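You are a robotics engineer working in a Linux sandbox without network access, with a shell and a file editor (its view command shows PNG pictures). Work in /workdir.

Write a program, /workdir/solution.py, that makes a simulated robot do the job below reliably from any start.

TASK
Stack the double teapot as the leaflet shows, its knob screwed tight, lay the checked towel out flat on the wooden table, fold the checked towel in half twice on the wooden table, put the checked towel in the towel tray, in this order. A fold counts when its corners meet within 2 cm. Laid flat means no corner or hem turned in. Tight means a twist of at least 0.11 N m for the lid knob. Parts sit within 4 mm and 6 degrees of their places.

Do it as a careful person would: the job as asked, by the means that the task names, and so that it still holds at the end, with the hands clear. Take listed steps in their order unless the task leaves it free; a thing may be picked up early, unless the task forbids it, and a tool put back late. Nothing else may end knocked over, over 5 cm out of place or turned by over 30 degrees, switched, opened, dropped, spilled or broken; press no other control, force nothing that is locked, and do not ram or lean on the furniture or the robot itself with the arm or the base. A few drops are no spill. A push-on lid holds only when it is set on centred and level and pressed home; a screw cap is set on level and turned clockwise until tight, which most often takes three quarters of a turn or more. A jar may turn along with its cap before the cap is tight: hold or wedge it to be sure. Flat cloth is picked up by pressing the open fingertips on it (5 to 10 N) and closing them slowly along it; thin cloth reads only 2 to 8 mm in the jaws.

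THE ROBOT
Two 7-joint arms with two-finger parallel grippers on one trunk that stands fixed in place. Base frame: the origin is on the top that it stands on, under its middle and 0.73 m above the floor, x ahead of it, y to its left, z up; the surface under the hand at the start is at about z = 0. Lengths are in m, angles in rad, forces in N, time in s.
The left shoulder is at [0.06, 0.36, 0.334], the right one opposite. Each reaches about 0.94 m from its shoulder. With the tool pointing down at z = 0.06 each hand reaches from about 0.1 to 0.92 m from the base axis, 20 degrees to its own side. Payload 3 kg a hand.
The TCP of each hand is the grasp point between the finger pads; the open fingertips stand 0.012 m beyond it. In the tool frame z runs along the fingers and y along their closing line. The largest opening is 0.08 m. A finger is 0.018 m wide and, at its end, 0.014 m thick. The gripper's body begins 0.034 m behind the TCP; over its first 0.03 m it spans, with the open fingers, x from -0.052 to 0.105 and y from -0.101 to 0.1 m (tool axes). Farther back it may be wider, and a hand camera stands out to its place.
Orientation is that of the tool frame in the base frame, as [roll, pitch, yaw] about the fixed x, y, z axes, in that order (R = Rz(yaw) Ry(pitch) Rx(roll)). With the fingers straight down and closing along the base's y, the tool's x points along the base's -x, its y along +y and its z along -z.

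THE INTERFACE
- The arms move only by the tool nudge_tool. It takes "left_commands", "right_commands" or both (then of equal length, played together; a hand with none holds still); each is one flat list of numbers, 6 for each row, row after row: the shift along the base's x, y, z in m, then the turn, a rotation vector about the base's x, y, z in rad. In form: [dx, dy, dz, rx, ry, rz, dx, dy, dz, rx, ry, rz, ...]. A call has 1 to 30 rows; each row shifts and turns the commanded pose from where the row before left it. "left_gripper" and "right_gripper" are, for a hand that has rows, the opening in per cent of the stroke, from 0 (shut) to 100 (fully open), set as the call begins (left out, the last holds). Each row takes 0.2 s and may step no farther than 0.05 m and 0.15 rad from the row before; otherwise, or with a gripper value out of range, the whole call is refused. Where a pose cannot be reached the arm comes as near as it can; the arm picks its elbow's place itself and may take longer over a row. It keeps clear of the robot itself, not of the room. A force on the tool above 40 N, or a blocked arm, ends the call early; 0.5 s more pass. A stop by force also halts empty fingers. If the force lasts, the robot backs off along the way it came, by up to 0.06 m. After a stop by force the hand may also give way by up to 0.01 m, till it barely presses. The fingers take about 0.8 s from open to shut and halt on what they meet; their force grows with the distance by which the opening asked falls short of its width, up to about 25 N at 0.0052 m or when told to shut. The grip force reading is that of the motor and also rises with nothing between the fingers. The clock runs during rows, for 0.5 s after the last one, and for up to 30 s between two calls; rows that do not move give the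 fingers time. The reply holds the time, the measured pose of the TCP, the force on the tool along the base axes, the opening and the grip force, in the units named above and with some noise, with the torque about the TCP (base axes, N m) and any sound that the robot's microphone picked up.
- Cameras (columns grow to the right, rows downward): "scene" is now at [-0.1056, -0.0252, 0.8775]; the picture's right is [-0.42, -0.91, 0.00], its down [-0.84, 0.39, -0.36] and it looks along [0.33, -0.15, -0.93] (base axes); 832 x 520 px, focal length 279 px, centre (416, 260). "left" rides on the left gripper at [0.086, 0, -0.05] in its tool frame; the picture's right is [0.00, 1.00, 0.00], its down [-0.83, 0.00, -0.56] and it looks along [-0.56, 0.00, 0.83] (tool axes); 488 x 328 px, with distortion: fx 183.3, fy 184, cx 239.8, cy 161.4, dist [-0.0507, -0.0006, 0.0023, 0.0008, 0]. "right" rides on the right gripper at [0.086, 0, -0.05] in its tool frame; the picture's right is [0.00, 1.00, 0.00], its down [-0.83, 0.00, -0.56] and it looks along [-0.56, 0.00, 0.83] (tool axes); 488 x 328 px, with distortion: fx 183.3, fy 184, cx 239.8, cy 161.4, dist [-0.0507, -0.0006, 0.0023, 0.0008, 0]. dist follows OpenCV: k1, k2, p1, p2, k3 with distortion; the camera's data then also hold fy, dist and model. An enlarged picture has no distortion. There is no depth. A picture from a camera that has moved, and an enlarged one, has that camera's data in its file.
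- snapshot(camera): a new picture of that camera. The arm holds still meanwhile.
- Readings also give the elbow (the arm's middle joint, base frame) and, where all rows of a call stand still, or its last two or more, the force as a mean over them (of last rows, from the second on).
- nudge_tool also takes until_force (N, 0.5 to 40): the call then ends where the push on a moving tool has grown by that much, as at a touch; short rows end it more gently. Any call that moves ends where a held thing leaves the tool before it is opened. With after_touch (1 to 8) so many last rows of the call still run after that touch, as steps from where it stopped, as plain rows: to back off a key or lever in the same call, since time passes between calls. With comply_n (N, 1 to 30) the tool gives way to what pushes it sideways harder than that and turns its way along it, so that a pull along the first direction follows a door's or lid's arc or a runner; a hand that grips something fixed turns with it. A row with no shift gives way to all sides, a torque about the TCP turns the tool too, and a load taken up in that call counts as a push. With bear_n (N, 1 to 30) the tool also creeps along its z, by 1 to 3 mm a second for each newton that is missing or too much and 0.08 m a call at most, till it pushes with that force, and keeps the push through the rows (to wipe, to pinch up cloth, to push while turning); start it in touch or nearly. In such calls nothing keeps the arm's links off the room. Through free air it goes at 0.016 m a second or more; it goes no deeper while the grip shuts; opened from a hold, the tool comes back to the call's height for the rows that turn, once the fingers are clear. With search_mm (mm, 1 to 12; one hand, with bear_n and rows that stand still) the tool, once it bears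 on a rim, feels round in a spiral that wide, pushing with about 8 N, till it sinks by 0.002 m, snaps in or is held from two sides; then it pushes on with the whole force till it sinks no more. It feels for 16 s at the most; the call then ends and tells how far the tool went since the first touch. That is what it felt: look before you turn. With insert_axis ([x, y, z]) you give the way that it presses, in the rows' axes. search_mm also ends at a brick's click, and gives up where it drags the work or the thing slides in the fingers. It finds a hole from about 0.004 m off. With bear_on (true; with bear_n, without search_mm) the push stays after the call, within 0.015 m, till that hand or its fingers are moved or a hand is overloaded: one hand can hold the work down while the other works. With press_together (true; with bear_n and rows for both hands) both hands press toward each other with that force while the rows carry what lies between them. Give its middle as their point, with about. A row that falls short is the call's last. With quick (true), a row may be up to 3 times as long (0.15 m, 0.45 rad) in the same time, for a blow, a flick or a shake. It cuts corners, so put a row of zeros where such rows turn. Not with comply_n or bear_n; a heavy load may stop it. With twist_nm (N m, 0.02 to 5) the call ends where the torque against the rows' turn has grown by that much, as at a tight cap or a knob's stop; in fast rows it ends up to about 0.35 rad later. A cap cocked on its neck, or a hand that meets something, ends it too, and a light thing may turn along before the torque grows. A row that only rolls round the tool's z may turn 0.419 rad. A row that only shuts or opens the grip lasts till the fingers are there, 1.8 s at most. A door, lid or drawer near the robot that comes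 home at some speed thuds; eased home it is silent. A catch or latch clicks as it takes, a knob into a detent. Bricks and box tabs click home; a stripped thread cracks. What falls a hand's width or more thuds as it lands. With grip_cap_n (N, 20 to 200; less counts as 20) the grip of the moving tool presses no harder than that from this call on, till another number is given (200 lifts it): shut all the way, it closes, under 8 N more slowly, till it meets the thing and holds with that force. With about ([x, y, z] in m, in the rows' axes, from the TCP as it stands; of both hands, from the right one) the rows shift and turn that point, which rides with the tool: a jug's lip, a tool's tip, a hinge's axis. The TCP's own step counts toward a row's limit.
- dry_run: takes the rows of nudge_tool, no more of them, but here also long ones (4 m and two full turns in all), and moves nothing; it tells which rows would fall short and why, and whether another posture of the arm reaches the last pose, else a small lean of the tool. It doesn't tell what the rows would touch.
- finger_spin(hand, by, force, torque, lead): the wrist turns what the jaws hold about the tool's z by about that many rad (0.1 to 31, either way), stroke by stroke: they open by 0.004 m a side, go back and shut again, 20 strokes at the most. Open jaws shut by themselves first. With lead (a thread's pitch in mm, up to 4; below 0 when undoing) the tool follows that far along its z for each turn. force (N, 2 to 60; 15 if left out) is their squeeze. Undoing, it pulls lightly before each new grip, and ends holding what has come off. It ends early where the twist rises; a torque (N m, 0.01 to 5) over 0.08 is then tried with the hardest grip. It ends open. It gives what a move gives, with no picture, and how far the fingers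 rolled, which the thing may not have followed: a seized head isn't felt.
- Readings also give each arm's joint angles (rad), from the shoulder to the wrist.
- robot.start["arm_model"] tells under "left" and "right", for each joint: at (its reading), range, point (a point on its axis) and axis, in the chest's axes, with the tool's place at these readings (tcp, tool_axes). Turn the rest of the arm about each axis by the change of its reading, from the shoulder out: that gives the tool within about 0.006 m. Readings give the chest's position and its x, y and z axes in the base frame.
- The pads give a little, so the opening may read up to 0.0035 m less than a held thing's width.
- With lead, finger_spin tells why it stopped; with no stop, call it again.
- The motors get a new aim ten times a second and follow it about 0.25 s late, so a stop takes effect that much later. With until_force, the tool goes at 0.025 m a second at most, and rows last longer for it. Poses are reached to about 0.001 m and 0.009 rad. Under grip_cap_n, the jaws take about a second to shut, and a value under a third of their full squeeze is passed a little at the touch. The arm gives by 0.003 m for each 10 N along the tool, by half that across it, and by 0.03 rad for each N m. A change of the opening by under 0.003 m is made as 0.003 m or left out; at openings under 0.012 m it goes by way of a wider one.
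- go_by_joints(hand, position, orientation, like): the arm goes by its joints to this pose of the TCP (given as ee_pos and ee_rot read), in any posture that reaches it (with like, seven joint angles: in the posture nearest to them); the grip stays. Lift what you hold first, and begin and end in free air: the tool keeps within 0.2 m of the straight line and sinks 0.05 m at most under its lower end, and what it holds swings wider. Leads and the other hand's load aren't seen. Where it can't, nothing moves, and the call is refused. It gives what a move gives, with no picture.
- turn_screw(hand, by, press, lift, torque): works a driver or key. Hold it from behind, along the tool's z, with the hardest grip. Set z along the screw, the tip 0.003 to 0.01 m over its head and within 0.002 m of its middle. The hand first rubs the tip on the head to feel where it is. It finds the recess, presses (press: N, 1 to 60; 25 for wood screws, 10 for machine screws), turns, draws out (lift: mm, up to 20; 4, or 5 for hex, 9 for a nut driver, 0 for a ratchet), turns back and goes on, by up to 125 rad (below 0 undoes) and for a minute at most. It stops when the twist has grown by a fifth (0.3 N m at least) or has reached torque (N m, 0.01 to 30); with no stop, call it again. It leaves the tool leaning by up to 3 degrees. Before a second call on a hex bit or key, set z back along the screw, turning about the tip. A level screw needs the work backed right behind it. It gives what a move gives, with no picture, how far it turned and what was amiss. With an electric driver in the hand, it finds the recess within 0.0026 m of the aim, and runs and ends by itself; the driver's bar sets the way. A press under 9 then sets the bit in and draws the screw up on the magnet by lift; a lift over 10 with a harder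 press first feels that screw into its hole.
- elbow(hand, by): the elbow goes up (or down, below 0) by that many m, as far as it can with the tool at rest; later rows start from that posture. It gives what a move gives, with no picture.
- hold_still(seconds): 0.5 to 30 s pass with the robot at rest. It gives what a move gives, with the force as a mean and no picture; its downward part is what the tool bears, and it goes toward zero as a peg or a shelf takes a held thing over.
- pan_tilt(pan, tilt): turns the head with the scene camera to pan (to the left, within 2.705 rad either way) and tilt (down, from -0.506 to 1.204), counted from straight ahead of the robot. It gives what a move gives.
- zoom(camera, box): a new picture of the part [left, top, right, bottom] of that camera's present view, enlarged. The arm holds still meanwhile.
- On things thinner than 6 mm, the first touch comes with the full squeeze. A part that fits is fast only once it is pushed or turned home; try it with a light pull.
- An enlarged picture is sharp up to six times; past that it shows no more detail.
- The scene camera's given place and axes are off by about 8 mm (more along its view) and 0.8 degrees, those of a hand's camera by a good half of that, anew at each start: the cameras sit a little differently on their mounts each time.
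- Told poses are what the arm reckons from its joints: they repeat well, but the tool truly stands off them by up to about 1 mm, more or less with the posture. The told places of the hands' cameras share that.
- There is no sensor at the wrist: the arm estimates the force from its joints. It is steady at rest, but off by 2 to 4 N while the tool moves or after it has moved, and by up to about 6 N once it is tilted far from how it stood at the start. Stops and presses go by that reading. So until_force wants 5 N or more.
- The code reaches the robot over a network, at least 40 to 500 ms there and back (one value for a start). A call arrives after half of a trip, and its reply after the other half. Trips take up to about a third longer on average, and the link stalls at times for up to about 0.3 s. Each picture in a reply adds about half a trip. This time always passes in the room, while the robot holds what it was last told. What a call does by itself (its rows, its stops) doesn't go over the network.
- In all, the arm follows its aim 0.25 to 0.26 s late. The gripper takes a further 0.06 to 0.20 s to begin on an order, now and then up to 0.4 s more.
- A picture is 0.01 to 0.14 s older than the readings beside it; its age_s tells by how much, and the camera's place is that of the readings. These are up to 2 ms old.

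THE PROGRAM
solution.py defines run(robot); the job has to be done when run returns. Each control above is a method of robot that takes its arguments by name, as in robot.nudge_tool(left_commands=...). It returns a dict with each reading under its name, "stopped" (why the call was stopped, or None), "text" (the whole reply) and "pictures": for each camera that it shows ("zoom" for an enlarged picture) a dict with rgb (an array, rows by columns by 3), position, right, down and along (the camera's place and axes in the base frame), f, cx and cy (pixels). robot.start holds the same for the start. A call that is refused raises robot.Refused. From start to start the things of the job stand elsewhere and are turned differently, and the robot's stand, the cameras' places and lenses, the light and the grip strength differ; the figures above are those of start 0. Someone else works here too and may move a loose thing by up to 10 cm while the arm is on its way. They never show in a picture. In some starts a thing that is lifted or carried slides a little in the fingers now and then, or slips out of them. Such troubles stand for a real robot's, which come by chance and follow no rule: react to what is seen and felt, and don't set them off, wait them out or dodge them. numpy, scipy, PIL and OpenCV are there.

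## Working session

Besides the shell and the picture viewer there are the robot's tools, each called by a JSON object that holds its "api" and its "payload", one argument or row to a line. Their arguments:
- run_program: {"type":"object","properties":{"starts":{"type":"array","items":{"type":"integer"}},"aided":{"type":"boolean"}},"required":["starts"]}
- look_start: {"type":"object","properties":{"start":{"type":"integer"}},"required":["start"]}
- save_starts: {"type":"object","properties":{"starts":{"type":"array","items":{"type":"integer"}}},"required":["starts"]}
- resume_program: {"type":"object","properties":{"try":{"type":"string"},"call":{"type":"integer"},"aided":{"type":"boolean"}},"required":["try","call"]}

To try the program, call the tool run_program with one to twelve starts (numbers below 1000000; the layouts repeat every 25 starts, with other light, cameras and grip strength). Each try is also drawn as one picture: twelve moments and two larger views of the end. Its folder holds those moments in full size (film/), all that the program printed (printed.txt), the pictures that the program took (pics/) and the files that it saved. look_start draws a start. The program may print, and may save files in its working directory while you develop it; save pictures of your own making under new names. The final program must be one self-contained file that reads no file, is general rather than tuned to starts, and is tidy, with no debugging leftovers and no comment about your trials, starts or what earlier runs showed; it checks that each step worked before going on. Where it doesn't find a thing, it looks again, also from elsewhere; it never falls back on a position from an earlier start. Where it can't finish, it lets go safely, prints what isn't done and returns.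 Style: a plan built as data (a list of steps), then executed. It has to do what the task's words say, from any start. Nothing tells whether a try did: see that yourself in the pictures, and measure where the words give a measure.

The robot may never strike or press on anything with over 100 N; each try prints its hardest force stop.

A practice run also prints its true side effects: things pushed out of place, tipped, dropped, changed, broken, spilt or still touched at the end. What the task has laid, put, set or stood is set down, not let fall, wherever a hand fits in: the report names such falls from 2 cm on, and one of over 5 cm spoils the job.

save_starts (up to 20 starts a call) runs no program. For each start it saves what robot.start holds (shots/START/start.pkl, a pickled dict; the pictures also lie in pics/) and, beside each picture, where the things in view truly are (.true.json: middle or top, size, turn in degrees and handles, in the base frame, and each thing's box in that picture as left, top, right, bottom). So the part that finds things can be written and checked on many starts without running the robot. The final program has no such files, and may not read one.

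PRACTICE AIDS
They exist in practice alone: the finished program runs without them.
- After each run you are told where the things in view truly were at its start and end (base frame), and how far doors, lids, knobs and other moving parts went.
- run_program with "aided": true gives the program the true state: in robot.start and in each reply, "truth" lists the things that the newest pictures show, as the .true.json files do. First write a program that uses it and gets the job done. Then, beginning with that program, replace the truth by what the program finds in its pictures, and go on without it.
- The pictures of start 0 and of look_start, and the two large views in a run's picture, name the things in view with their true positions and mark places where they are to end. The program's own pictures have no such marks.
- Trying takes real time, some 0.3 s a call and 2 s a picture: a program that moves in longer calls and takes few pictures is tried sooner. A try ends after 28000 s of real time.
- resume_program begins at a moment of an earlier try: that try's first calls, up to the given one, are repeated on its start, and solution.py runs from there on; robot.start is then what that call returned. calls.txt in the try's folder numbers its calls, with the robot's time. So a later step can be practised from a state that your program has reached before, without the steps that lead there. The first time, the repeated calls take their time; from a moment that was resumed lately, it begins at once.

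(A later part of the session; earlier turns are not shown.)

View /workdir/pics/m0.png

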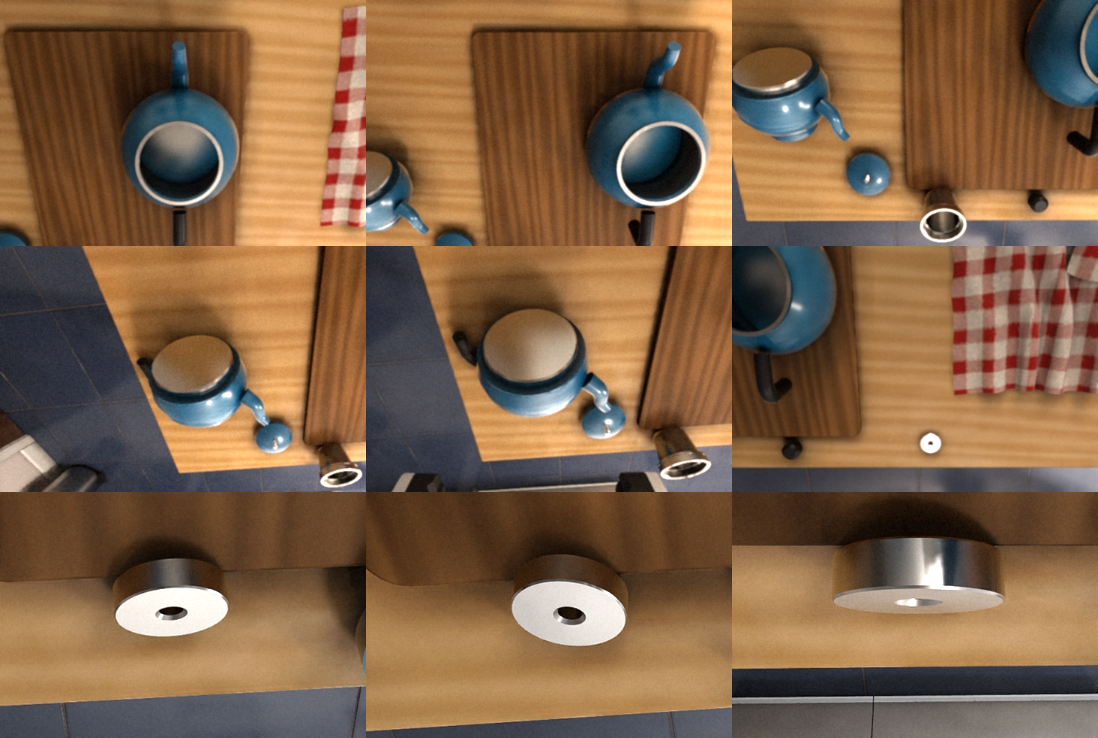

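```bash
cd /workdir; wc -l src/*.py; cat src/h_survey.py src/i_grasp.py src/j_teapot.py
```

```text
   112 src/a_geom.py
   162 src/b_arm.py
   159 src/c_view.py
   109 src/d_shapes.py
   190 src/e_fit.py
    73 src/f_table.py
    89 src/g_scene.py
   170 src/h_survey.py
   235 src/i_grasp.py
   164 src/j_teapot.py
   150 src/k_outline.py
   201 src/l_cloth.py
   316 src/m_towel.py
    64 src/z_plan.py
  2194 total
# ---------------------------------------------------------------- looking for the things

PARTS = [TEAPOT, LID, STRAINER, KNOB, COLLAR]
LOOKALIKES = [KNOB, COLLAR]
SURE = 0.33
PARKED = Pose(np.array([0.48, 0.51, 0.2]), tool_rot(rad(200)))
# Poses from which the kettle's rim shows how the camera sits: yaw from the arm's direction, height, shift in the tool's x and y.
RIM_VIEWS = [(225, 0.29, -0.06, 0), (320, 0.21, -0.02, 0.03), (225, 0.17, 0, -0.02), (115, 0.21, -0.01, 0.03)]


def overhead(scene, point, height=0.44):
    """A pose of the right hand from which its camera looks nearly straight down on the point."""
    out = scene.table.out
    return within_reach(scene.right, Pose(at_height(point - 0.03 * out, height), tool_rot(scene.table.facing + np.pi, unit(-UP - 0.2 * out))))


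def go_over(scene, point, height):
    scene.travel(scene.right, overhead(scene, point, height), gap=STROKE)
    scene.right.unwind()


def look_at_patch(scene, middle, along=0.185, out=0.125):
    return look(scene.right, at_height(middle, 0) + box([-along, -out, 0], [along, out, 0]) @ [scene.table.along, scene.table.out, UP])


def hide_thing(views, kind, pose):
    for view, hull in itertools.product(views, kind.hulls):
        view.hide(carry(pose, hull))


def spot_kettle(scene):
    """A wide view of the table, and about where the kettle is in it."""
    arm = scene.right
    for azimuth in rad([15, -15, 45]):
        lookout = Pose(at_height(arm.shoulder + 0.5 * heading(azimuth), 0.47), tool_rot(azimuth + rad(190), unit(-UP - 0.2 * heading(azimuth))))
        scene.rig.follow({hand: [within_reach(hand, Pose(at_height(hand.pose.p, max(hand.pose.p[2], 0.38)), hand.pose.R)), goal]
                          for hand, goal in ((arm, lookout), (scene.left, PARKED))}, gap=STROKE)
        arm.unwind()
        view = look(arm)
        scene.table = Table([view])
        spots = candidates(KETTLE, [view], scene.table.spots(arm.shoulder, 0.9, 2), 1)
        if spots:
            return view, spots[0]
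    raise Trouble("the kettle is not in view")


def calibrate(scene):
    """Measures the kettle's place and the error of the camera's mount from views of the kettle's rim."""
    arm, kettle, rim = scene.right, scene.things[KETTLE], KETTLE.edges[:2]
    views, poses = [], []
    for yaw, height, x, y in RIM_VIEWS:
        R = tool_rot(arm.azimuth(kettle.p) + rad(yaw))
        scene.travel(arm, within_reach(arm, Pose(at_height(kettle.p, height) + R @ [x, y, 0], R)))
        views.append(look(arm, ball(kettle.p + UP * KETTLE.height, 0.062)))
        poses.append(fit(KETTLE, [shifted(kettle, UP * z) for z in (-0.008, 0, 0.008)], views[-1:], 0.016, 0.003, LEVEL)[1])

    def errors(x, found, size):
        pose = shifted(kettle, np.r_[x[6:], 0])
        return np.concatenate([robust_misfit(pose, view.remount(x[:6]), f, size) for view, f in zip(views, found)] + [x[:3] / 0.004, x[3:6] / 0.008])

    x = np.r_[arm.mount, 0, 0]
    for size in (3.0, 0.8, 0.6):
        found = [matches(rim, pose, view, 0.0008) for pose, view in zip(poses, views)]
        x = least_squares(errors, x, args=(found, size), x_scale=0.001).x
        errors(x, found, size)
        poses = [shifted(kettle, np.r_[x[6:], 0])] * len(views)
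    if min(quality(rim, poses[0], [view]) for view in views) < 0.45:
        raise Trouble("the views of the kettle do not agree")
    arm.mount, scene.things[KETTLE] = x[:6], poses[0]


def survey(scene):
    """Finds the table's edge, the board, the leaflet, the tray, the kettle and the loose parts."""
    arm = scene.right
    scene.things.clear()
    wide, spot = spot_kettle(scene)
    out, along = scene.table.out, scene.table.along
    middle = spot + 0.05 * along + 0.07 * out
    arm.go(overhead(scene, middle))
    whole = look_at_patch(scene, middle, 0.4, 0.26)
    tiles = [look_at_patch(scene, middle + 0.17 * i * along + 0.11 * j * out) for i in (-1, 1) for j in (-1, 1)]
    found = detect(KETTLE, [whole], scene.table.spots(middle, 0.4))
    if not found or found[0][0] < SURE:
        raise Trouble("the kettle is not in view")
    kettle = found[0][1]
    scene.things[KETTLE] = Pose(at_height(kettle.p + UP * 0.1 @ kettle.R.T, BOARD_TOP), np.eye(3))
    score, leaflet = find_leaflet([wide, whole], kettle.p + 0.14 * along - 0.22 * out, scene.table.facing)
    scene.leaflet = leaflet if score > 0.7 else None
    calibrate(scene)
    for view in [wide, whole] + tiles:
        view.remount(arm.mount)
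    scene.table, scene.tray = Table([wide, whole]), find_tray([wide])
    scene.board = find_board([whole], scene.things[KETTLE], scene.table.facing)
    scene.things[KETTLE] = with_limbs(KETTLE, scene.things[KETTLE], tiles)[1]
    hide_thing(tiles, KETTLE, scene.things[KETTLE])
    for kind in PARTS:
        found = detect(kind, tiles, scene.table.spots(middle, 0.5))
        if found and found[0][0] > 0.4:
            scene.things[kind] = with_limbs(kind, found[0][1], tiles)[1] if kind.limbs else found[0][1]
            hide_thing(tiles, kind, scene.things[kind])
    for kind in PARTS:
        if kind not in scene.things:
            seek(scene, kind, middle, tiles)


def close_views(scene, kind, pose):
    """Two pictures of a thing from close by, taken where nothing hides it; none if there is no such place."""
    arm, middle = scene.right, carry(pose, kind.centre)
    if arm.winding > 1.2:
        go_over(scene, middle, 0.38)
    points, options = scene.obstacles(without=[kind]), []
    above = points[points[:, 2] > middle[2]].tolist() + [-UP]
    for lean, rises in ((0, (0.1, 0.15)), (15, (0.1, 0.15, 0.2)), (30, (0.12, 0.18, 0.25))):
        for yaw, rise in itertools.product(rad(np.arange(0, 360, 20)), rises):
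            R = tool_rot(yaw, leaning(heading(arm.azimuth(middle)), rad(lean)))
            pair = [within_reach(arm, Pose(middle + R @ [-0.02, side, -rise - kind.height / 2], R)) for side in (-0.045, 0.045)]
            if not all(arm.reaches(tool) and hand_pixels(tool, middle[None])[0, 1] < 195 for tool in pair):
                continue
            room = min(scene.room(arm, tool, STROKE, points) for tool in pair)
            sight = min(segment_distance(np.array(above), middle, carry(tool, HAND_CAMERA.p)).min() for tool in pair) - kind.radius
            if room > 0.012:
                options.append((60 * min(sight, 0.005) - 0.3 * abs(arm.roll(pair[0]) - arm.roll(arm.pose)) - 6 * rise, pair))
        if options:
            break
    views = []
    for tool in sorted(best(options)[0][1] if options else [], key=lambda tool: norm(tool.p - arm.pose.p)):
        scene.travel(arm, tool, gap=STROKE)
        views.append(look(arm, ball(middle, norm(kind.solid - kind.centre).max() + 0.015)))
    return views


def inspect(scene, kind, pose):
    """Measures a thing that should be near the pose; tells whether it is there. If its lookalike is, the two swap places."""
    views, middle = close_views(scene, kind, pose), carry(pose, kind.centre)
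    scene.things.pop(kind, None)
    kinds = LOOKALIKES if kind in LOOKALIKES and middle[2] < 0.09 and COLLAR not in scene.stacked else [kind]
    score, pose, found = best([fit_resting(other, middle, views, 0.012, 0.005, True) + (other,) for other in kinds])[0] if views else (0.0, pose, kind)
    if score > SURE:
        if found in scene.things:
            scene.things[kind] = scene.things[found]
        scene.things[found] = with_limbs(found, pose, views)[1] if found.limbs else pose
    return score > SURE and found is kind


def seek(scene, kind, near, views=()):
    """Looks for a loose part, first near a point and then from other places over the table."""
    scene.things.pop(kind, None)
    out, along, kettle = scene.table.out, scene.table.along, scene.things[KETTLE].p
    places = [near, near + 0.12 * along] + [kettle + a * along + b * out for a, b in ((0.2, 0.12), (-0.15, 0.12), (0.2, -0.1), (-0.15, -0.1), (-0.45, 0))]
    for place in [None] * bool(views) + places:
        if place is not None:
            go_over(scene, place, 0.36)
            views = [look_at_patch(scene, place, 0.21, 0.15)]
            scene.table.extend(views)
            for other, pose in scene.things.items():
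                hide_thing(views, other, pose)
        for score, pose in detect(kind, views, scene.table.spots(near, 0.9))[:2]:
            if score > 0.2 and inspect(scene, kind, pose):
                return
    raise Trouble("the %s is nowhere to be seen" % kind.name)


def locate(scene, kind):
    """The pose of a loose part as it is now."""
    last = scene.things.get(kind, scene.things[KETTLE])
    if not any(kind in scene.things and inspect(scene, kind, scene.things[kind]) for _ in LOOKALIKES):
        seek(scene, kind, last.p)
    return scene.things[kind]


# ---------------------------------------------------------------- taking and setting down the teapot's parts

# touch: height on the part at which the fingers take it; base: what it goes on; rise: its foot above that of its base;
# lean: the largest angle in degrees between the hand and its axis at which it is held well enough to be stacked.
Handling = namedtuple("Handling", "touch width base rise lean")
HANDLING = {TEAPOT: Handling(0.073, 0.060, KETTLE, 0.092, 20), STRAINER: Handling(0.050, 0.059, TEAPOT, 0.037, 20),
            LID: Handling(0.030, 0.004, STRAINER, 0.048, 20), COLLAR: Handling(0.006, 0.0285, LID, 0.022, 0),
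            KNOB: Handling(0.012, 0.025, LID, 0.032, 10), UNDERSIDES[STRAINER]: Handling(0.046, 0.0428, None, 0, 0)}
STACK = [TEAPOT, STRAINER, LID, COLLAR, KNOB]
LEANS = (0, 10, 20, 35, 45, 55, 62, 70, 80, 90, 100, 110)
Load = namedtuple("Load", "kind pose")


def opening(kind):
    return min(STROKE, max(HANDLING[kind].width + 0.018, 0.03))


def backed_off(kind, tool):
    """The tool drawn back till the fingers are clear of the part."""
    return shifted(tool, -tool.R[:, 2] * (kind.height - HANDLING[kind].touch + 0.022))


def holds(arm):
    if arm.load is not None and abs(arm.gap - HANDLING[arm.load.kind].width + 0.0005) > 0.0025 + 0.03 * arm.gap:
        arm.load = None
    return arm.load is not None


def crowding(scene, kind, tool, points):
    """The cost of working at a pose: 0 with room to spare, infinite where the arm cannot."""
    arm = scene.right
    poses = [tool, backed_off(kind, tool)]
    if not all(arm.reaches(pose) for pose in poses):
        return np.inf
    room = min(scene.room(arm, pose, opening(kind), points) for pose in poses)
    return np.inf if room < -0.001 else 150 * max(0.014 - room, 0) + 5 * (room < 0.002)


def choose_grasp(scene, kind, pose, things, most_lean, onward=lambda load: 0):
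    """The cheapest way to take a part from among these things, or None; onward tells the cost of what follows."""
    arm, axis = scene.right, pose.R[:, 2]
    beneath = scene.stacked if pose.p[2] > 0.06 else []
    points = np.vstack([scene.obstacles(things, [kind] + beneath)] + [carry(pose, limb) for limb in kind.hulls[1:] if kind.limbs])
    level = unit(np.cross(UP, axis) + [1e-6, 0, 0])
    options = []
    for spin, lean in itertools.product(rad(np.arange(0, 360, 15)), {rad(way * lean) for lean in LEANS if lean <= most_lean for way in (1, -1)}):
        closing = turn(axis * spin) @ level
        pointing = turn(closing * lean) @ -axis
        R, deep = np.column_stack([np.cross(closing, pointing), closing, pointing]), abs(lean) > 0.5
        for aside in (0, -0.005, 0.005) if pointing[2] < -0.4 and abs(closing[2]) < 0.45 else ():
            tool = Pose(pose.p + axis * HANDLING[kind].touch + R @ [aside, 0, 0 if deep else -0.007], R)
            awkward = 6 * abs(lean) + 3 * abs(closing[2]) + 2 * (1 + pointing[2]) + 500 * abs(aside)
            options.append((awkward + 0.2 * abs(arm.roll(tool) - arm.roll(arm.pose)), tool, 0.009 if deep else 0.0035))
    cheapest, choice = np.inf, None
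    for cost, tool, spare in sorted(options, key=lambda option: option[0]):
        if cost > cheapest:
            break
        under_fingers = min(scene.headroom(tool, gap)[0] for gap in (opening(kind), HANDLING[kind].width))
        under_palm = 0.034 + ((carry(pose, kind.hulls[0]) - tool.p) @ tool.R[:, 2]).min()
        lift = max(0.001 - under_fingers, 0.002 - under_palm, 0)
        if lift < spare:
            tool = shifted(tool, -lift * tool.R[:, 2])
            cost += 400 * lift + crowding(scene, kind, tool, points)
            cost += onward(Load(kind, compose(inverse(tool), pose))) if cost < cheapest else 0
            if cost < cheapest:
                cheapest, choice = cost, tool
    return choice


def choose_setting(scene, load, goals, points):
    """The cost and the tool's pose for the easiest of these poses of the held part."""
    arm = scene.right
    tools = [compose(goal, inverse(load.pose)) for goal in goals]
    costs = [crowding(scene, load.kind, tool, points) + 0.2 * abs(arm.roll(tool) - arm.roll(arm.pose)) + max(abs(arm.roll(tool)) - 2.2, 0) for tool in tools]
    return min(zip(costs, tools), key=lambda option: option[0], default=(np.inf, None))


def spun(pose):
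    return [Pose(pose.p, turned(angle) @ pose.R) for angle in rad(np.arange(0, 360, 20))]


def feel_way(arm, goal, beyond=0.0, force=6.0):
    """Moves straight to the goal, and up to beyond past it, till it touches; tells whether it got to the goal."""
    way = unit(goal.p - arm.pose.p)
    for more in (0, 1.5, 3):
        rest = goal.p + beyond * way - arm.pose.p
        arm.nudge(rest, int(norm(rest) / 0.004) + 1, until_force=force + more)
        if (goal.p - arm.pose.p) @ way < 0.003:
            return True
    return False


def pick(scene, kind, tool):
    """Takes a part and lifts it, after a last look that it is still where it was."""
    arm, pose = scene.right, scene.things[kind]
    scene.travel(arm, backed_off(kind, tool), gap=STROKE)
    views = [look(arm, ball(carry(pose, kind.centre), 1.3 * norm(kind.solid - kind.centre).max()))]
    seen = fit(kind, [pose], views, 0.004, 0, FLAT)[1]
    if quality(kind.edges, seen, views) < 0.27 or norm(seen.p - pose.p) > 0.003:
        found_again, scene.missed_at, seen = norm(pose.p - scene.missed_at) < 0.003, pose.p, pose
        if not found_again:
            raise Trouble("the %s is no longer where it was" % kind.name)
    tool = shifted(tool, seen.p - pose.p)
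    arm.go(backed_off(kind, tool), gap=opening(kind))
    if not feel_way(arm, tool, force=9.0):
        if norm(arm.pose.p - tool.p) > 0.007:
            raise Trouble("the fingers met something above the " + kind.name)
        arm.nudge(UP * 0.004)
        arm.nudge(-UP * 0.0005)
    arm.set_gap(0)
    local = compose(inverse(arm.pose), seen)
    arm.load = Load(kind, shifted(local, [0, -carry(local, UP * HANDLING[kind].touch)[1], 0]))
    if holds(arm):
        del scene.things[kind]
        arm.go(within_reach(arm, shifted(arm.pose, UP * (0.06 if pose.p[2] > 0.06 else 0.03))), speed=0.1)
    if not holds(arm):
        scene.things[kind] = pose
        raise Trouble("the fingers missed the " + kind.name)


def release(scene):
    """Lets go of the part where it is and draws the fingers off it."""
    arm, kind = scene.right, scene.right.load.kind
    scene.things[kind], arm.load = compose(arm.pose, arm.load.pose), None
    arm.set_gap(opening(kind))
    arm.go(backed_off(kind, arm.pose), speed=0.1)


def seen_in_hand(scene, view):
    """Corrects the held part's pose in the hand where a picture shows that it has slid or swung."""
    arm, kind = scene.right, scene.right.load.kind
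    pose = compose(arm.pose, arm.load.pose)
    unmoved = quality(kind.edges, refine(kind.edges, pose, [view], (0.0002, 0.0002, 0.0001, 0.003, 0.003, 1e-4), (0.001, 0.0006)), [view])
    swung = [about(pose, UP * HANDLING[kind].touch, turn(arm.load.pose.R[1] * angle)) for angle in rad([0, -5, 5, -10, 10, -17, 17])]
    found = fit(kind, swung, [view], 0.006, 0.006, thorough=True)[1]
    if quality(kind.edges, found, [view]) > max(unmoved + 0.06, 0.3):
        arm.load = Load(kind, compose(inverse(arm.pose), found))
    hide_thing([view], kind, compose(arm.pose, arm.load.pose))


def free_places(scene, kind, things, shun=-UP):
    """Upright poses on bare, flat wood from which the part is easily taken while these things stand."""
    arm, table = scene.right, scene.table
    spots = GRID[::5, ::5][grown(table.bare, -(kind.radius + 0.02) / CELL)[::5, ::5]]
    spots[:, 2] = BOARD_TOP * (scene.off_board(spots) < 0)
    size = norm(kind.solid[:, :2]).max()
    apart = cKDTree(scene.obstacles(without=[kind])[:, :2]).query(spots[:, :2])[0] - size
    spots = spots[(np.abs(scene.off_board(spots)) > kind.radius + 0.01) & (apart > 0.03) & (spots @ table.out < table.edge - 0.07) & (norm(spots - shun) > 0.2)]
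    kettle, radii = scene.things[KETTLE].p, norm((spots - arm.shoulder)[:, :2])
    behind = (radii > arm.radius(kettle)) & (np.abs(wrap(arm.azimuth(spots) - arm.azimuth(kettle))) < 0.33)
    costs = norm(spots - kettle) + 3 * np.maximum(np.abs(radii - 0.52) - 0.12, 0) + 0.2 * behind
    places = (Pose(spot, np.eye(3)) for spot in spots[np.argsort(costs)][:150:2])
    return list(itertools.islice((place for place in places if choose_grasp(scene, kind, place, things, 0)), 8))


def set_down(scene, goals):
    """Sets the held part down at the easiest of these poses."""
    arm, kind = scene.right, scene.right.load.kind
    cost, tool = choose_setting(scene, arm.load, goals, scene.obstacles())
    if np.isinf(cost):
        raise Trouble("no room to set the %s down" % kind.name)
    scene.travel(arm, shifted(tool, UP * 0.02))
    feel_way(arm, tool, 0.006)
    release(scene)


def let_go(scene):
    """Sets down what is still held."""
    if holds(scene.right):
        set_down(scene, [goal for place in free_places(scene, scene.right.load.kind, scene.things) for goal in spun(place)])


def lying_at(kind, place, R):
    return Pose(at_height(place.p - R @ kind.centre, place.p[2] - (kind.solid @ R[2]).min()), R)


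def move_part(scene, kind, goals_for):
    """Takes a part and sets it down in one of the poses that are given for the way it is held; tells whether the arm can."""
    points, costs = scene.obstacles(without=[kind]), {}

    def onward(load):
        key = tuple(load.pose.R[:, 2].round(2))
        if key not in costs:
            costs[key] = choose_setting(scene, load, goals_for(load), points)[0]
        return costs[key]

    tool = choose_grasp(scene, kind, scene.things[kind], scene.things, LEANS[-1], onward)
    if tool is not None:
        pick(scene, kind, tool)
        set_down(scene, goals_for(scene.right.load))
    return tool is not None


def lay_on_side(scene, kind, places):
    """Takes a part that stands upside down by its foot and lays it on its side; tells whether the arm can."""
    twin, over = UNDERSIDES[kind], turned_over(kind)

    def goals_for(load):
        spin = np.pi / 2 - bearing(load.pose.R[1])
        return [lying_at(twin, place, turned(yaw) @ turn([0, way * rad(78), 0]) @ turned(spin))
                for place, yaw, way in itertools.product(places[:4], rad(np.arange(0, 360, 30)), (1, -1))]

    scene.things[twin] = compose(scene.things.pop(kind), over)
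    try:
        return move_part(scene, twin, goals_for)
    finally:
        if twin in scene.things:
            scene.things[kind] = compose(scene.things.pop(twin), over)


def move_to_handy_place(scene, kind, places):
    """Moves a part to one of the places, upright if the hand can do that in one go, else turned so that it can next time."""
    pose = scene.things[kind]
    if kind is STRAINER and tilt_of(pose) > rad(135):
        return lay_on_side(scene, kind, places)
    upright = [goal for place in places for goal in spun(place)]
    lying = [lying_at(kind, place, turned(scene.right.azimuth(place.p) + np.pi + aside - bearing(pose.R[:, 2])) @ pose.R)
             for place, aside in itertools.product(places, (0, -0.8, 0.8))]
    return move_part(scene, kind, lambda load: upright) or move_part(scene, kind, lambda load: lying)


def set_aside(scene, kind, things):
    """Moves a part to where it is easily taken while these things stand; if it is hemmed in, moves a neighbour instead."""
    pose = scene.things[kind]
    if move_to_handy_place(scene, kind, free_places(scene, kind, things)):
        return
    gaps = {other: norm(place.p - pose.p) - other.radius for other, place in scene.things.items() if other is not kind and other not in scene.stacked}
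    for other in sorted(gaps, key=gaps.get):
        if gaps[other] < 0.13:
            locate(scene, other)
            if move_to_handy_place(scene, other, free_places(scene, other, things, pose.p)):
                return
    raise Trouble("no way to take the " + kind.name)


# ---------------------------------------------------------------- the teapot

SCREW_STROKE, ROLL_START = 5.2, -3.3
GIVE = 0.00046
STUD_FOOT = 0.217


def seat_of(kind, things):
    """The pose that a part is to have in the stack."""
    base = HANDLING[kind].base
    mouth = carry(things[base], UP * base.height)
    return Pose(mouth + UP * (HANDLING[kind].rise - base.height), turned(bearing(things[KETTLE].R[:, 0])))


def settings(scene, kind):
    seat = seat_of(kind, scene.things)
    return [seat] if kind.limbs else spun(seat)


def finished_stack(scene):
    """The things as they will stand when all is stacked."""
    things = dict(scene.things)
    for kind in STACK:
        things[kind] = things[kind] if kind in scene.stacked else seat_of(kind, things)
    return things


def clear_the_way(scene):
    """Moves the parts that the growing stack would put out of the arm's reach."""
    let_go(scene)
    stack = finished_stack(scene)
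    for index, kind in list(enumerate(STACK))[1:]:
        things = dict(scene.things)
        things.update({earlier: stack[earlier] for earlier in STACK[:index]})

        def blocked():
            return choose_grasp(scene, kind, scene.things[kind], things, HANDLING[kind].lean) is None

        if kind not in scene.things or tilt_of(scene.things[kind]) > rad(35) or blocked():
            for _ in range(4):
                locate(scene, kind)
                if not blocked():
                    break
                set_aside(scene, kind, things)


def fetch(scene, kind):
    """Takes a part in such a way that it can be put in its place."""
    let_go(scene)
    for _ in range(5):
        pose, points = locate(scene, kind), scene.obstacles(without=scene.stacked + [kind])
        goals = settings(scene, kind)[::3]
        tool = choose_grasp(scene, kind, pose, scene.things, HANDLING[kind].lean, lambda load: choose_setting(scene, load, goals, points)[0])
        if tool is not None:
            return pick(scene, kind, tool)
        set_aside(scene, kind, scene.things)
    raise Trouble("no way to take the " + kind.name)


def find_stack_again(scene):
    """Looks from higher up for the stack, which is not where it was."""
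    arm, top = scene.right, scene.stacked[-1]
    pose = scene.things[top]
    scene.travel(arm, within_reach(arm, Pose(carry(pose, UP * (top.height + 0.2)) - 0.09 * arm.pose.R[:, 0], arm.pose.R)))
    view = look(arm, ball(carry(pose, top.centre), 0.17))
    if arm.load is not None:
        hide_thing([view], arm.load.kind, compose(arm.pose, arm.load.pose))
    score, found = fit(top, [scan(top.edges, pose, [view], 0.004, 0.12, 0)[1]], [view], 0.005, 0, FLAT)
    if score < 0.25:
        raise Trouble("the %s is not in view" % top.name)
    for kind in scene.stacked:
        scene.things[kind] = shifted(scene.things[kind], found.p - pose.p)
    if top.limbs:
        scene.things[top] = with_limbs(top, found, [view])[1]


def line_up(scene, kind):
    """Brings the held part over its place, measuring both in one picture; gives the tool's pose with the part seated."""
    arm, base = scene.right, HANDLING[kind].base
    for attempt in range(3):
        cost, tool = choose_setting(scene, arm.load, settings(scene, kind), scene.obstacles(without=scene.stacked))
        if np.isinf(cost):
            raise Trouble("the %s cannot be brought to its place as it is held" % kind.name)
        hover = UP * (base.height - HANDLING[kind].rise + 0.012)
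        scene.travel(arm, shifted(tool, hover - 1.1 * kind.radius * unit(at_height(tool.R[:, 0], 0))))
        if not holds(arm):
            raise Trouble("the %s has left the fingers" % kind.name)
        held = compose(arm.pose, arm.load.pose)
        view = look(arm, np.vstack([tube(carry(held, kind.hulls[0]), 7), carry(scene.things[base], base.edges[1][1] * [1.2, 1.2, 1])]))
        seen_in_hand(scene, view)
        score, found = fit(base, [scene.things[base]], [view], 0.005, 0, FLAT)
        if score > SURE:
            scene.things[base] = found
            held, seat = compose(arm.pose, arm.load.pose), seat_of(kind, scene.things)
            R = seat.R if kind.limbs else swing(held.R[:, 2], UP) @ held.R
            tool = compose(Pose(seat.p, R), inverse(arm.load.pose))
            arm.go(shifted(tool, hover), speed=0.1)
            arm.go(shifted(tool, hover - UP * 0.006))
            return tool
        find_stack_again(scene)
    raise Trouble("the %s is not clearly seen" % base.name)


def feel_round(arm, seated):
    """Feels for the opening with a part that has come down on its rim; tells whether it went in."""
    with contextlib.suppress(Trouble):
        arm.nudge(0 * UP, 2, bear_n=6, search_mm=5, insert_axis=[0, 0, -1])
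    return holds(arm) and arm.pose.p[2] < seated.p[2] + 0.003


def stack(scene, kind):
    """Puts a part in its place in the stack and checks that it sits there."""
    arm = scene.right
    if not holds(arm) or arm.load.kind is not kind:
        fetch(scene, kind)
    for _ in range(2):
        seated = line_up(scene, kind)
        if feel_way(arm, seated, 0.005) or feel_round(arm, seated):
            break
        arm.go(shifted(arm.pose, UP * 0.025), speed=0.1)
    else:
        let_go(scene)
        raise Trouble("the %s does not go into its place" % kind.name)
    release(scene)
    if not inspect(scene, kind, scene.things[kind]):
        raise Trouble("the %s is not on the stack" % kind.name)
    pose, seat = scene.things[kind], seat_of(kind, scene.things)
    off = carry(pose, kind.centre) - carry(seat, kind.centre)
    askew = norm(rotvec(pose.R @ seat.R.T)) if kind.limbs else tilt_of(pose)
    if norm(off[:2]) > 0.0035 or abs(off[2]) > 0.0035 or askew > rad(5 if kind.radius > 0.02 else 9):
        raise Trouble("the %s does not sit right" % kind.name)
    scene.stacked.append(kind)


def screw_knob(scene):
    """Screws the knob down while pressing on it, which keeps the lid from turning along, and tries whether it is tight."""
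    arm = scene.right
    stud = at_height(carry(scene.things[KNOB], KNOB.centre) + carry(scene.things[LID], UP * LID.height), 0) / 2 + UP * STUD_FOOT

    def stroke(height, press, angle, **options):
        back = arm.reading("joint angles")[6] - (ROLL_START if angle > 2 else min(0.0, arm.reading("joint angles")[6]))
        arm.set_gap(0.038)
        arm.go(Pose(stud + UP * height, tool_rot(tool_yaw(arm.pose.R))))
        arm.nudge(0 * UP, int(back / 0.4) + 1, back)
        if abs(arm.set_gap(0) - HANDLING[KNOB].width) > 0.004:
            raise Trouble("the knob is not between the fingers")
        arm.nudge(-UP * GIVE * press, 2 + (press > 12), rest=int(press > 12))
        tight = arm.nudge(-UP * 0.0001 * angle, int(angle / (0.38 if angle > 2 else 0.12)) + 1, -angle, **options)
        arm.go(Pose(stud + UP * height, arm.pose.R), speed=0.02)
        return tight

    scene.travel(arm, Pose(stud + UP * 0.045, tool_rot(tool_yaw(arm.pose.R))), gap=0.038)
    for strokes in (5, 2, 2):
        for _ in range(strokes):
            stroke(0.019, 10, SCREW_STROKE)
        stroke(0.0135, 26, 1.2)
        if stroke(0.0135, 22, 0.5, twist_nm=0.13):
            break
    else:
        raise Trouble("the knob does not get tight")
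    arm.set_gap(0.045)
    arm.go(shifted(arm.pose, UP * 0.05), speed=0.1)
```

```bash
cd /workdir; cat src/a_geom.py src/b_arm.py src/g_scene.py src/z_plan.py
```

```text
import contextlib
import itertools
from collections import namedtuple

import cv2
import numpy as np
from scipy.ndimage import gaussian_filter1d, minimum_filter1d
from scipy.optimize import least_squares
from scipy.spatial import cKDTree
from scipy.spatial.transform import Rotation

# ---------------------------------------------------------------- geometry

UP = np.array([0.0, 0.0, 1.0])
Pose = namedtuple("Pose", "p R")
rad = np.radians


class Trouble(Exception):
    """A step did not work out and may be tried again."""


class Undone(Trouble):
    """What an earlier step achieved no longer holds."""


def norm(v):
    return np.linalg.norm(v, axis=-1)


def unit(v):
    v = np.asarray(v, float)
    return v / np.maximum(norm(v), 1e-12)[..., None]


def wrap(angle):
    return (angle + np.pi) % (2 * np.pi) - np.pi


def heading(angle):
    angle = np.asarray(angle, float)
    return np.stack([np.cos(angle), np.sin(angle), 0 * angle], -1)


def bearing(v):
    return np.arctan2(v[..., 1], v[..., 0])


def at_height(p, z):
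    return np.array([p[0], p[1], z])


def level(v):
    return unit(at_height(v, 0))


def leaning(direction, angle):
    return np.sin(angle) * direction - np.cos(angle) * UP


def turn(rotvec):
    return Rotation.from_rotvec(rotvec).as_matrix()


def turned(angle):
    return turn(UP * angle)


def rotvec(R):
    return Rotation.from_matrix(R).as_rotvec()


def angle_between(a, b):
    return np.arctan2(norm(np.cross(a, b)), np.dot(a, b))


def swing(a, b):
    """The least rotation that takes direction a to direction b."""
    return turn(unit(np.cross(a, b)) * angle_between(a, b))


def tool_rot(yaw, pointing=-UP):
    """Tool axes with the camera side toward yaw, leaned so that the fingers point as given."""
    c, s = np.cos(yaw), np.sin(yaw)
    return swing(-UP, pointing) @ np.array([[c, s, 0], [s, -c, 0], [0, 0, -1.0]])


def tool_yaw(R):
    return bearing(swing(R[:, 2], -UP) @ R[:, 0])


def compose(a, b):
    return Pose(a.p + a.R @ b.p, a.R @ b.R)


def inverse(a):
    return Pose(-a.R.T @ a.p, a.R.T)


def shifted(pose, by):
    return Pose(pose.p + by, pose.R)


def about(pose, pivot, R):
    """The pose turned about a point, with both the point and the turn given in its own frame."""
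    return compose(pose, Pose(pivot - R @ pivot, R))


def carry(pose, points):
    return pose.p + np.asarray(points) @ pose.R.T


# ---------------------------------------------------------------- arms

UPPER_ARM, FOREARM, WRIST_BACK, WRIST_SIDE = 0.3266, 0.3928, 0.207, 0.088
STROKE = 0.08


class Rig:
    """The robot with its latest readings."""

    def __init__(self, robot):
        self.robot = robot
        self.state = dict(robot.start)
        self.left, self.right = Arm(self, "left", rad(135)), Arm(self, "right", rad(225))

    def call(self, control, **arguments):
        reply = getattr(self.robot, control)(**arguments)
        self.state.update(reply)
        return reply

    def play(self, rows, gap=None, **options):
        """Plays rows, given by arm. Tells whether a stop that was asked for ended them."""
        count = len(next(iter(rows.values())))
        for part in np.array_split(np.arange(count), (count + 29) // 30):
            arguments = dict(options)
            for arm, own in rows.items():
                arguments[arm.name + "_commands"] = np.asarray(own, float)[part].ravel().tolist()
                if gap is not None:
                    arguments[arm.name + "_gripper"] = float(np.clip(100 * gap / STROKE, 0, 100))
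            stopped = self.call("nudge_tool", **arguments)["stopped"]
            if stopped and ("as was asked" in stopped or "by the amount" in stopped):
                return True
            if stopped:
                raise Trouble(stopped)
        return False

    def follow(self, paths, speed=0.22, **options):
        """Moves arms together through their poses, easing in and out at each."""
        rows = {arm: [] for arm in paths}
        last = {arm: arm.pose for arm in paths}
        for goals in zip(*paths.values()):
            legs = {arm: arm.leg(last[arm], goal) for arm, goal in zip(paths, goals)}
            for arm, own in paced(legs, speed).items():
                rows[arm] += own
            last = dict(zip(paths, goals))
        self.play(rows, **options)
        for arm, goal in last.items():
            if norm(arm.pose.p - goal.p) > 0.015:
                raise Trouble("the %s arm falls short" % arm.name)

    def allows(self, paths):
        """Asks the robot whether its arms could go through these poses."""
        rows = {arm.name + "_commands": np.ravel([row_between(a, b) for a, b in zip([arm.pose] + poses, poses)]).tolist()
                for arm, poses in paths.items()}
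        return not any("fall short" in key for key in self.robot.dry_run(**rows))


def row_between(a, b):
    return np.r_[b.p - a.p, rotvec(b.R @ a.R.T)]


def paced(legs, speed):
    """Rows for legs (functions from 0..1 to poses) that start and end slowly."""
    effort = 0.0
    for leg in legs.values():
        poses = [leg(u) for u in np.linspace(0, 1, 9)]
        steps = np.array([row_between(a, b) for a, b in zip(poses, poses[1:])])
        effort = max(effort, 8 * norm(steps[:, :3]).max() / (0.2 * speed), 8 * norm(steps[:, 3:]).max() / 0.14)
    for count in itertools.count(1):
        shares = np.minimum(0.5 * np.minimum(np.arange(1, count + 1), np.arange(count, 0, -1)), 1.0)
        if shares.sum() >= effort:
            break
    marks = np.r_[0, np.cumsum(shares) / shares.sum()]
    poses = {arm: [leg(u) for u in marks] for arm, leg in legs.items()}
    return {arm: [row_between(a, b) for a, b in zip(own, own[1:])] for arm, own in poses.items()}


class Arm:
    def __init__(self, rig, name, middle_yaw):
        self.rig, self.name, self.middle_yaw = rig, name, middle_yaw
        self.shoulder = np.array(rig.state["chest position"]) + rig.state["arm_model"][name]["point"][0]
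        self.mount, self.wood, self.load = np.zeros(6), None, None

    def reading(self, key):
        return np.array(self.rig.state[self.name + "_" + key], float)

    @property
    def pose(self):
        return Pose(self.reading("ee_pos"), Rotation.from_euler("xyz", self.reading("ee_rot")).as_matrix())

    @property
    def gap(self):
        return float(self.reading("finger_gap"))

    def azimuth(self, p):
        return bearing(p - self.shoulder)

    def radius(self, p):
        return norm((p - self.shoulder)[:2])

    def roll(self, pose):
        """How far the last joint stands from the middle of its range."""
        return wrap(tool_yaw(pose.R) - self.azimuth(pose.p) - self.middle_yaw)

    def joints(self, pose):
        """Elbow and wrist for a pose, and how far the wrist is from the shoulder."""
        outward = unit(np.cross(pose.R[:, 2], heading(self.azimuth(pose.p) - np.pi / 2))) * -1
        wrist = pose.p - WRIST_BACK * pose.R[:, 2] - WRIST_SIDE * outward
        span, along = norm(wrist - self.shoulder), unit(wrist - self.shoulder)
        run = min((UPPER_ARM ** 2 - FOREARM ** 2 + span ** 2) / (2 * span), UPPER_ARM)
        rise = np.sqrt(max(UPPER_ARM ** 2 - run ** 2, 0))
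        return self.shoulder + run * along + rise * unit(UP - along[2] * along), wrist, span

    def strain(self, pose):
        """1 where the arm would be stretched too far, -1 where it would be cramped or its elbow swing far back, else 0."""
        elbow, _, span = self.joints(pose)
        return int(span > 0.712) - int(span < 0.215 or (elbow - self.shoulder) @ heading(self.azimuth(pose.p)) < -0.165)

    def reaches(self, pose):
        return not self.strain(pose) and abs(self.roll(pose)) < rad(152)

    def leg(self, a, b):
        """The way between two poses: straight if short, else round the shoulder."""
        start, sweep = self.azimuth(a.p), wrap(self.azimuth(b.p) - self.azimuth(a.p))
        yaw, spin = tool_yaw(a.R), sweep + self.roll(b) - self.roll(a)
        near = min(self.radius(a.p), self.radius(b.p))
        curved = self.radius((a.p + b.p) / 2) < min(near, 0.36) - 0.01

        def pose_at(u):
            p = a.p + u * (b.p - a.p)
            if curved:
                reach = self.radius(a.p) + u * (self.radius(b.p) - self.radius(a.p))
                p = at_height(self.shoulder + reach * heading(start + u * sweep), p[2])
            return Pose(p, tool_rot(yaw + u * spin, unit((1 - u) * a.R[:, 2] + u * b.R[:, 2])))

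        return pose_at

    def go(self, *poses, **options):
        return self.rig.follow({self: poses}, **options)

    def nudge(self, by, count=1, spin=0.0, rest=0, **options):
        rows = [np.r_[np.asarray(by) / count, UP * spin / count]] * count + [np.zeros(6)] * rest
        return self.rig.play({self: rows}, **options)

    @property
    def winding(self):
        return abs(self.reading("joint angles")[2])

    def unwind(self):
        """In free air: brings the elbow back in line with the hand, if it has wandered round."""
        pose, joints, side = self.pose, self.reading("joint angles"), np.sign(-self.shoulder[1])
        if self.winding > 0.6:
            upper = self.joints(pose)[0] - self.shoulder
            joints[[0, 1, 2, 4, 6]] = (side * self.azimuth(pose.p), np.arctan2(upper @ heading(self.azimuth(pose.p)), upper[2]),
                                       0, 0, -np.pi / 4 - side * self.roll(pose))
            with contextlib.suppress(self.rig.robot.Refused):
                self.rig.call("go_by_joints", hand=self.name, position=pose.p.tolist(), orientation=self.reading("ee_rot").tolist(), like=joints.tolist())

    def set_gap(self, gap):
        self.nudge(0 * UP, gap=gap)
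        return self.gap


# ---------------------------------------------------------------- what stands where, and ways round it

def box_distance(points, low, high):
    beyond = np.maximum(low - points, points - high)
    return norm(np.maximum(beyond, 0)) + np.minimum(beyond.max(-1), 0)


def segment_distance(points, a, b):
    share = np.clip((points - a) @ (b - a) / ((b - a) @ (b - a) + 1e-12), 0, 1)
    return norm(points - a - share[:, None] * (b - a))


def within_reach(arm, pose):
    """The pose, drawn toward the shoulder or pushed from it till the arm reaches it."""
    step = -0.008 * arm.strain(pose) * heading(arm.azimuth(pose.p))
    for _ in range(40):
        if not arm.strain(pose):
            break
        pose = shifted(pose, step)
    return pose


class Scene:
    """The robot and all that it knows of the table."""

    def __init__(self, robot):
        self.rig = Rig(robot)
        self.left, self.right = self.arms = self.rig.left, self.rig.right
        self.table = self.board = self.leaflet = self.tray = self.towel = self.outline = None
        self.things, self.stacked, self.missed_at = {}, [KETTLE], -UP

    def obstacles(self, things=None, without=()):
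        """Points on all that stands on the table."""
        things = self.things if things is None else things
        solids = [(pose, kind.solid) for kind, pose in things.items() if kind not in without]
        solids += [(self.leaflet, LEAFLET_SOLID), (self.tray, TRAY_RIM)]
        return np.vstack([-UP] + [carry(pose, points) for pose, points in solids if pose is not None])

    def off_board(self, points):
        """How far points are outside the board's outline."""
        if self.board is None:
            return np.ones(points.shape[:-1])
        return box_distance(carry(inverse(self.board), points)[..., :2], -BOARD_HALF, BOARD_HALF)

    def headroom(self, tool, gap):
        """How far the fingers, and the rest of the hand, are above table and board."""
        corners = carry(tool, np.array([box(*corner) for corner in hand_boxes(gap)]))
        heights = (corners[..., 2] - BOARD_TOP * (self.off_board(corners) < 0.003)).min(1)
        return heights[:4].min(), heights[4:].min()

    def room(self, arm, tool, gap, points):
        """The least distance from the hand and the arm to the points."""
        elbow, wrist, _ = arm.joints(tool)
        knuckle = tool.p - WRIST_BACK * tool.R[:, 2]
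        links = min(segment_distance(points, a, b).min() - radius
                    for a, b, radius in ((knuckle, wrist, 0.068), (wrist, elbow, 0.078), (elbow, arm.shoulder, 0.08)))
        local = carry(inverse(tool), points[norm(points - tool.p) < 0.25])
        hand = box_distance(local[:, None], *hand_boxes(gap).transpose(1, 0, 2)).min(initial=0.1)
        return min(links, hand, wrist[2] - 0.08, self.headroom(tool, gap)[1])

    def travel(self, arm, goal, **options):
        """Moves the arm to the goal by the lowest way that is clear, also for what it holds."""
        points, gap = self.obstacles(), max(arm.gap, options.get("gap", 0))
        tree, ways = cKDTree(points), []

        def room(tool):
            if arm.load is None:
                return self.room(arm, tool, gap, points)
            held = carry(compose(tool, arm.load.pose), arm.load.kind.solid)
            return min(tree.query(held)[0].min(), held[:, 2].min() + 0.002, self.room(arm, tool, gap, points))

        start = arm.pose
        if norm(row_between(start, goal)) < 0.004 and abs(options.get("gap", arm.gap) - arm.gap) < 0.003:
            return
        ends = [(end.p, 0.7 * room(end) - 0.001) for end in (start, goal)]
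        for height in (0, 0.12, 0.17, 0.22, 0.27, 0.32, 0.38):
            stops = [within_reach(arm, Pose(at_height(end.p, height), end.R)) for end in (start, goal) if height > end.p[2] + 0.01] + [goal]
            poses = [arm.leg(a, b)(u) for a, b in zip([start] + stops, stops)
                     for u in np.linspace(0, 1, 3 + int(norm(b.p - a.p) / 0.02 + abs(arm.roll(b) - arm.roll(a)) / 0.2))]
            slack = min(room(pose) - min([0.02] + [least + 0.15 * norm(pose.p - p) for p, least in ends]) for pose in poses)
            ways.append((slack, stops))
            if slack >= 0:
                break
        slack, stops = best(ways)[0]
        if slack < -0.012:
            raise Trouble("no clear way for the %s arm" % arm.name)
        arm.go(*stops, **options)


# ---------------------------------------------------------------- the plan

Step = namedtuple("Step", "name action arguments tries")
PLAN = [
    Step("find the things", survey, (), 3),
    Step("move parts that would be hard to reach", clear_the_way, (), 4),
    Step("set the teapot on the kettle", stack, (TEAPOT,), 5),
    Step("put the strainer in the teapot", stack, (STRAINER,), 5),
    Step("put the lid on the strainer", stack, (LID,), 5),
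    Step("put the collar on the stud", stack, (COLLAR,), 5),
    Step("put the knob on the stud", stack, (KNOB,), 5),
    Step("screw the knob tight", screw_knob, (), 2),
    Step("find the tray", find_the_tray, (), 2),
    Step("lay the towel out flat", lay_flat, (), 6),
    Step("pull the towel square", square_up, (), 3),
    Step("fold the towel once", fold_once, (), 6),
    Step("fold the towel again", fold_twice, (), 6),
    Step("turn the folded towel about", turn_about, (), 3),
    Step("put the towel in the tray", put_in_tray, (), 4),
]


def back_off(scene):
    """Draws the hands up from whatever went wrong; empty fingers open first."""
    for arm in (scene.right, scene.left):
        if arm.pose.p[2] < 0.3:
            if not holds(arm):
                arm.set_gap(min(arm.gap + 0.015, STROKE))
            arm.go(within_reach(arm, shifted(arm.pose, -0.04 * arm.pose.R[:, 2])), speed=0.1)


def trouble_with(scene, name, action, *arguments):
    """Runs an action; gives what went wrong, or None."""
    try:
        action(scene, *arguments)
    except (Trouble, scene.rig.robot.Refused, ValueError, LookupError) as trouble:
        print("%s: %s" % (name, trouble))
        return trouble
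    return None


def carry_out(scene, plan):
    """Works through the steps, repeating those that fail or come undone; gives the steps that are left."""
    index, failures = 0, [0] * len(plan)
    while index < len(plan) and failures[index] < plan[index].tries:
        step = plan[index]
        trouble = trouble_with(scene, step.name, step.action, *step.arguments)
        if trouble is None:
            index += 1
        elif isinstance(trouble, Undone):
            index -= 1
        else:
            failures[index] += 1
            scene.outline = None
            for remedy in (put_down, back_off):
                trouble_with(scene, "backing off", remedy)
    return plan[index:]


def run(robot):
    scene = Scene(robot)
    left = carry_out(scene, PLAN)
    trouble_with(scene, "letting go", let_go)
    print("Not done: " + "; ".join(step.name for step in left) if left else "The job is done.")
```

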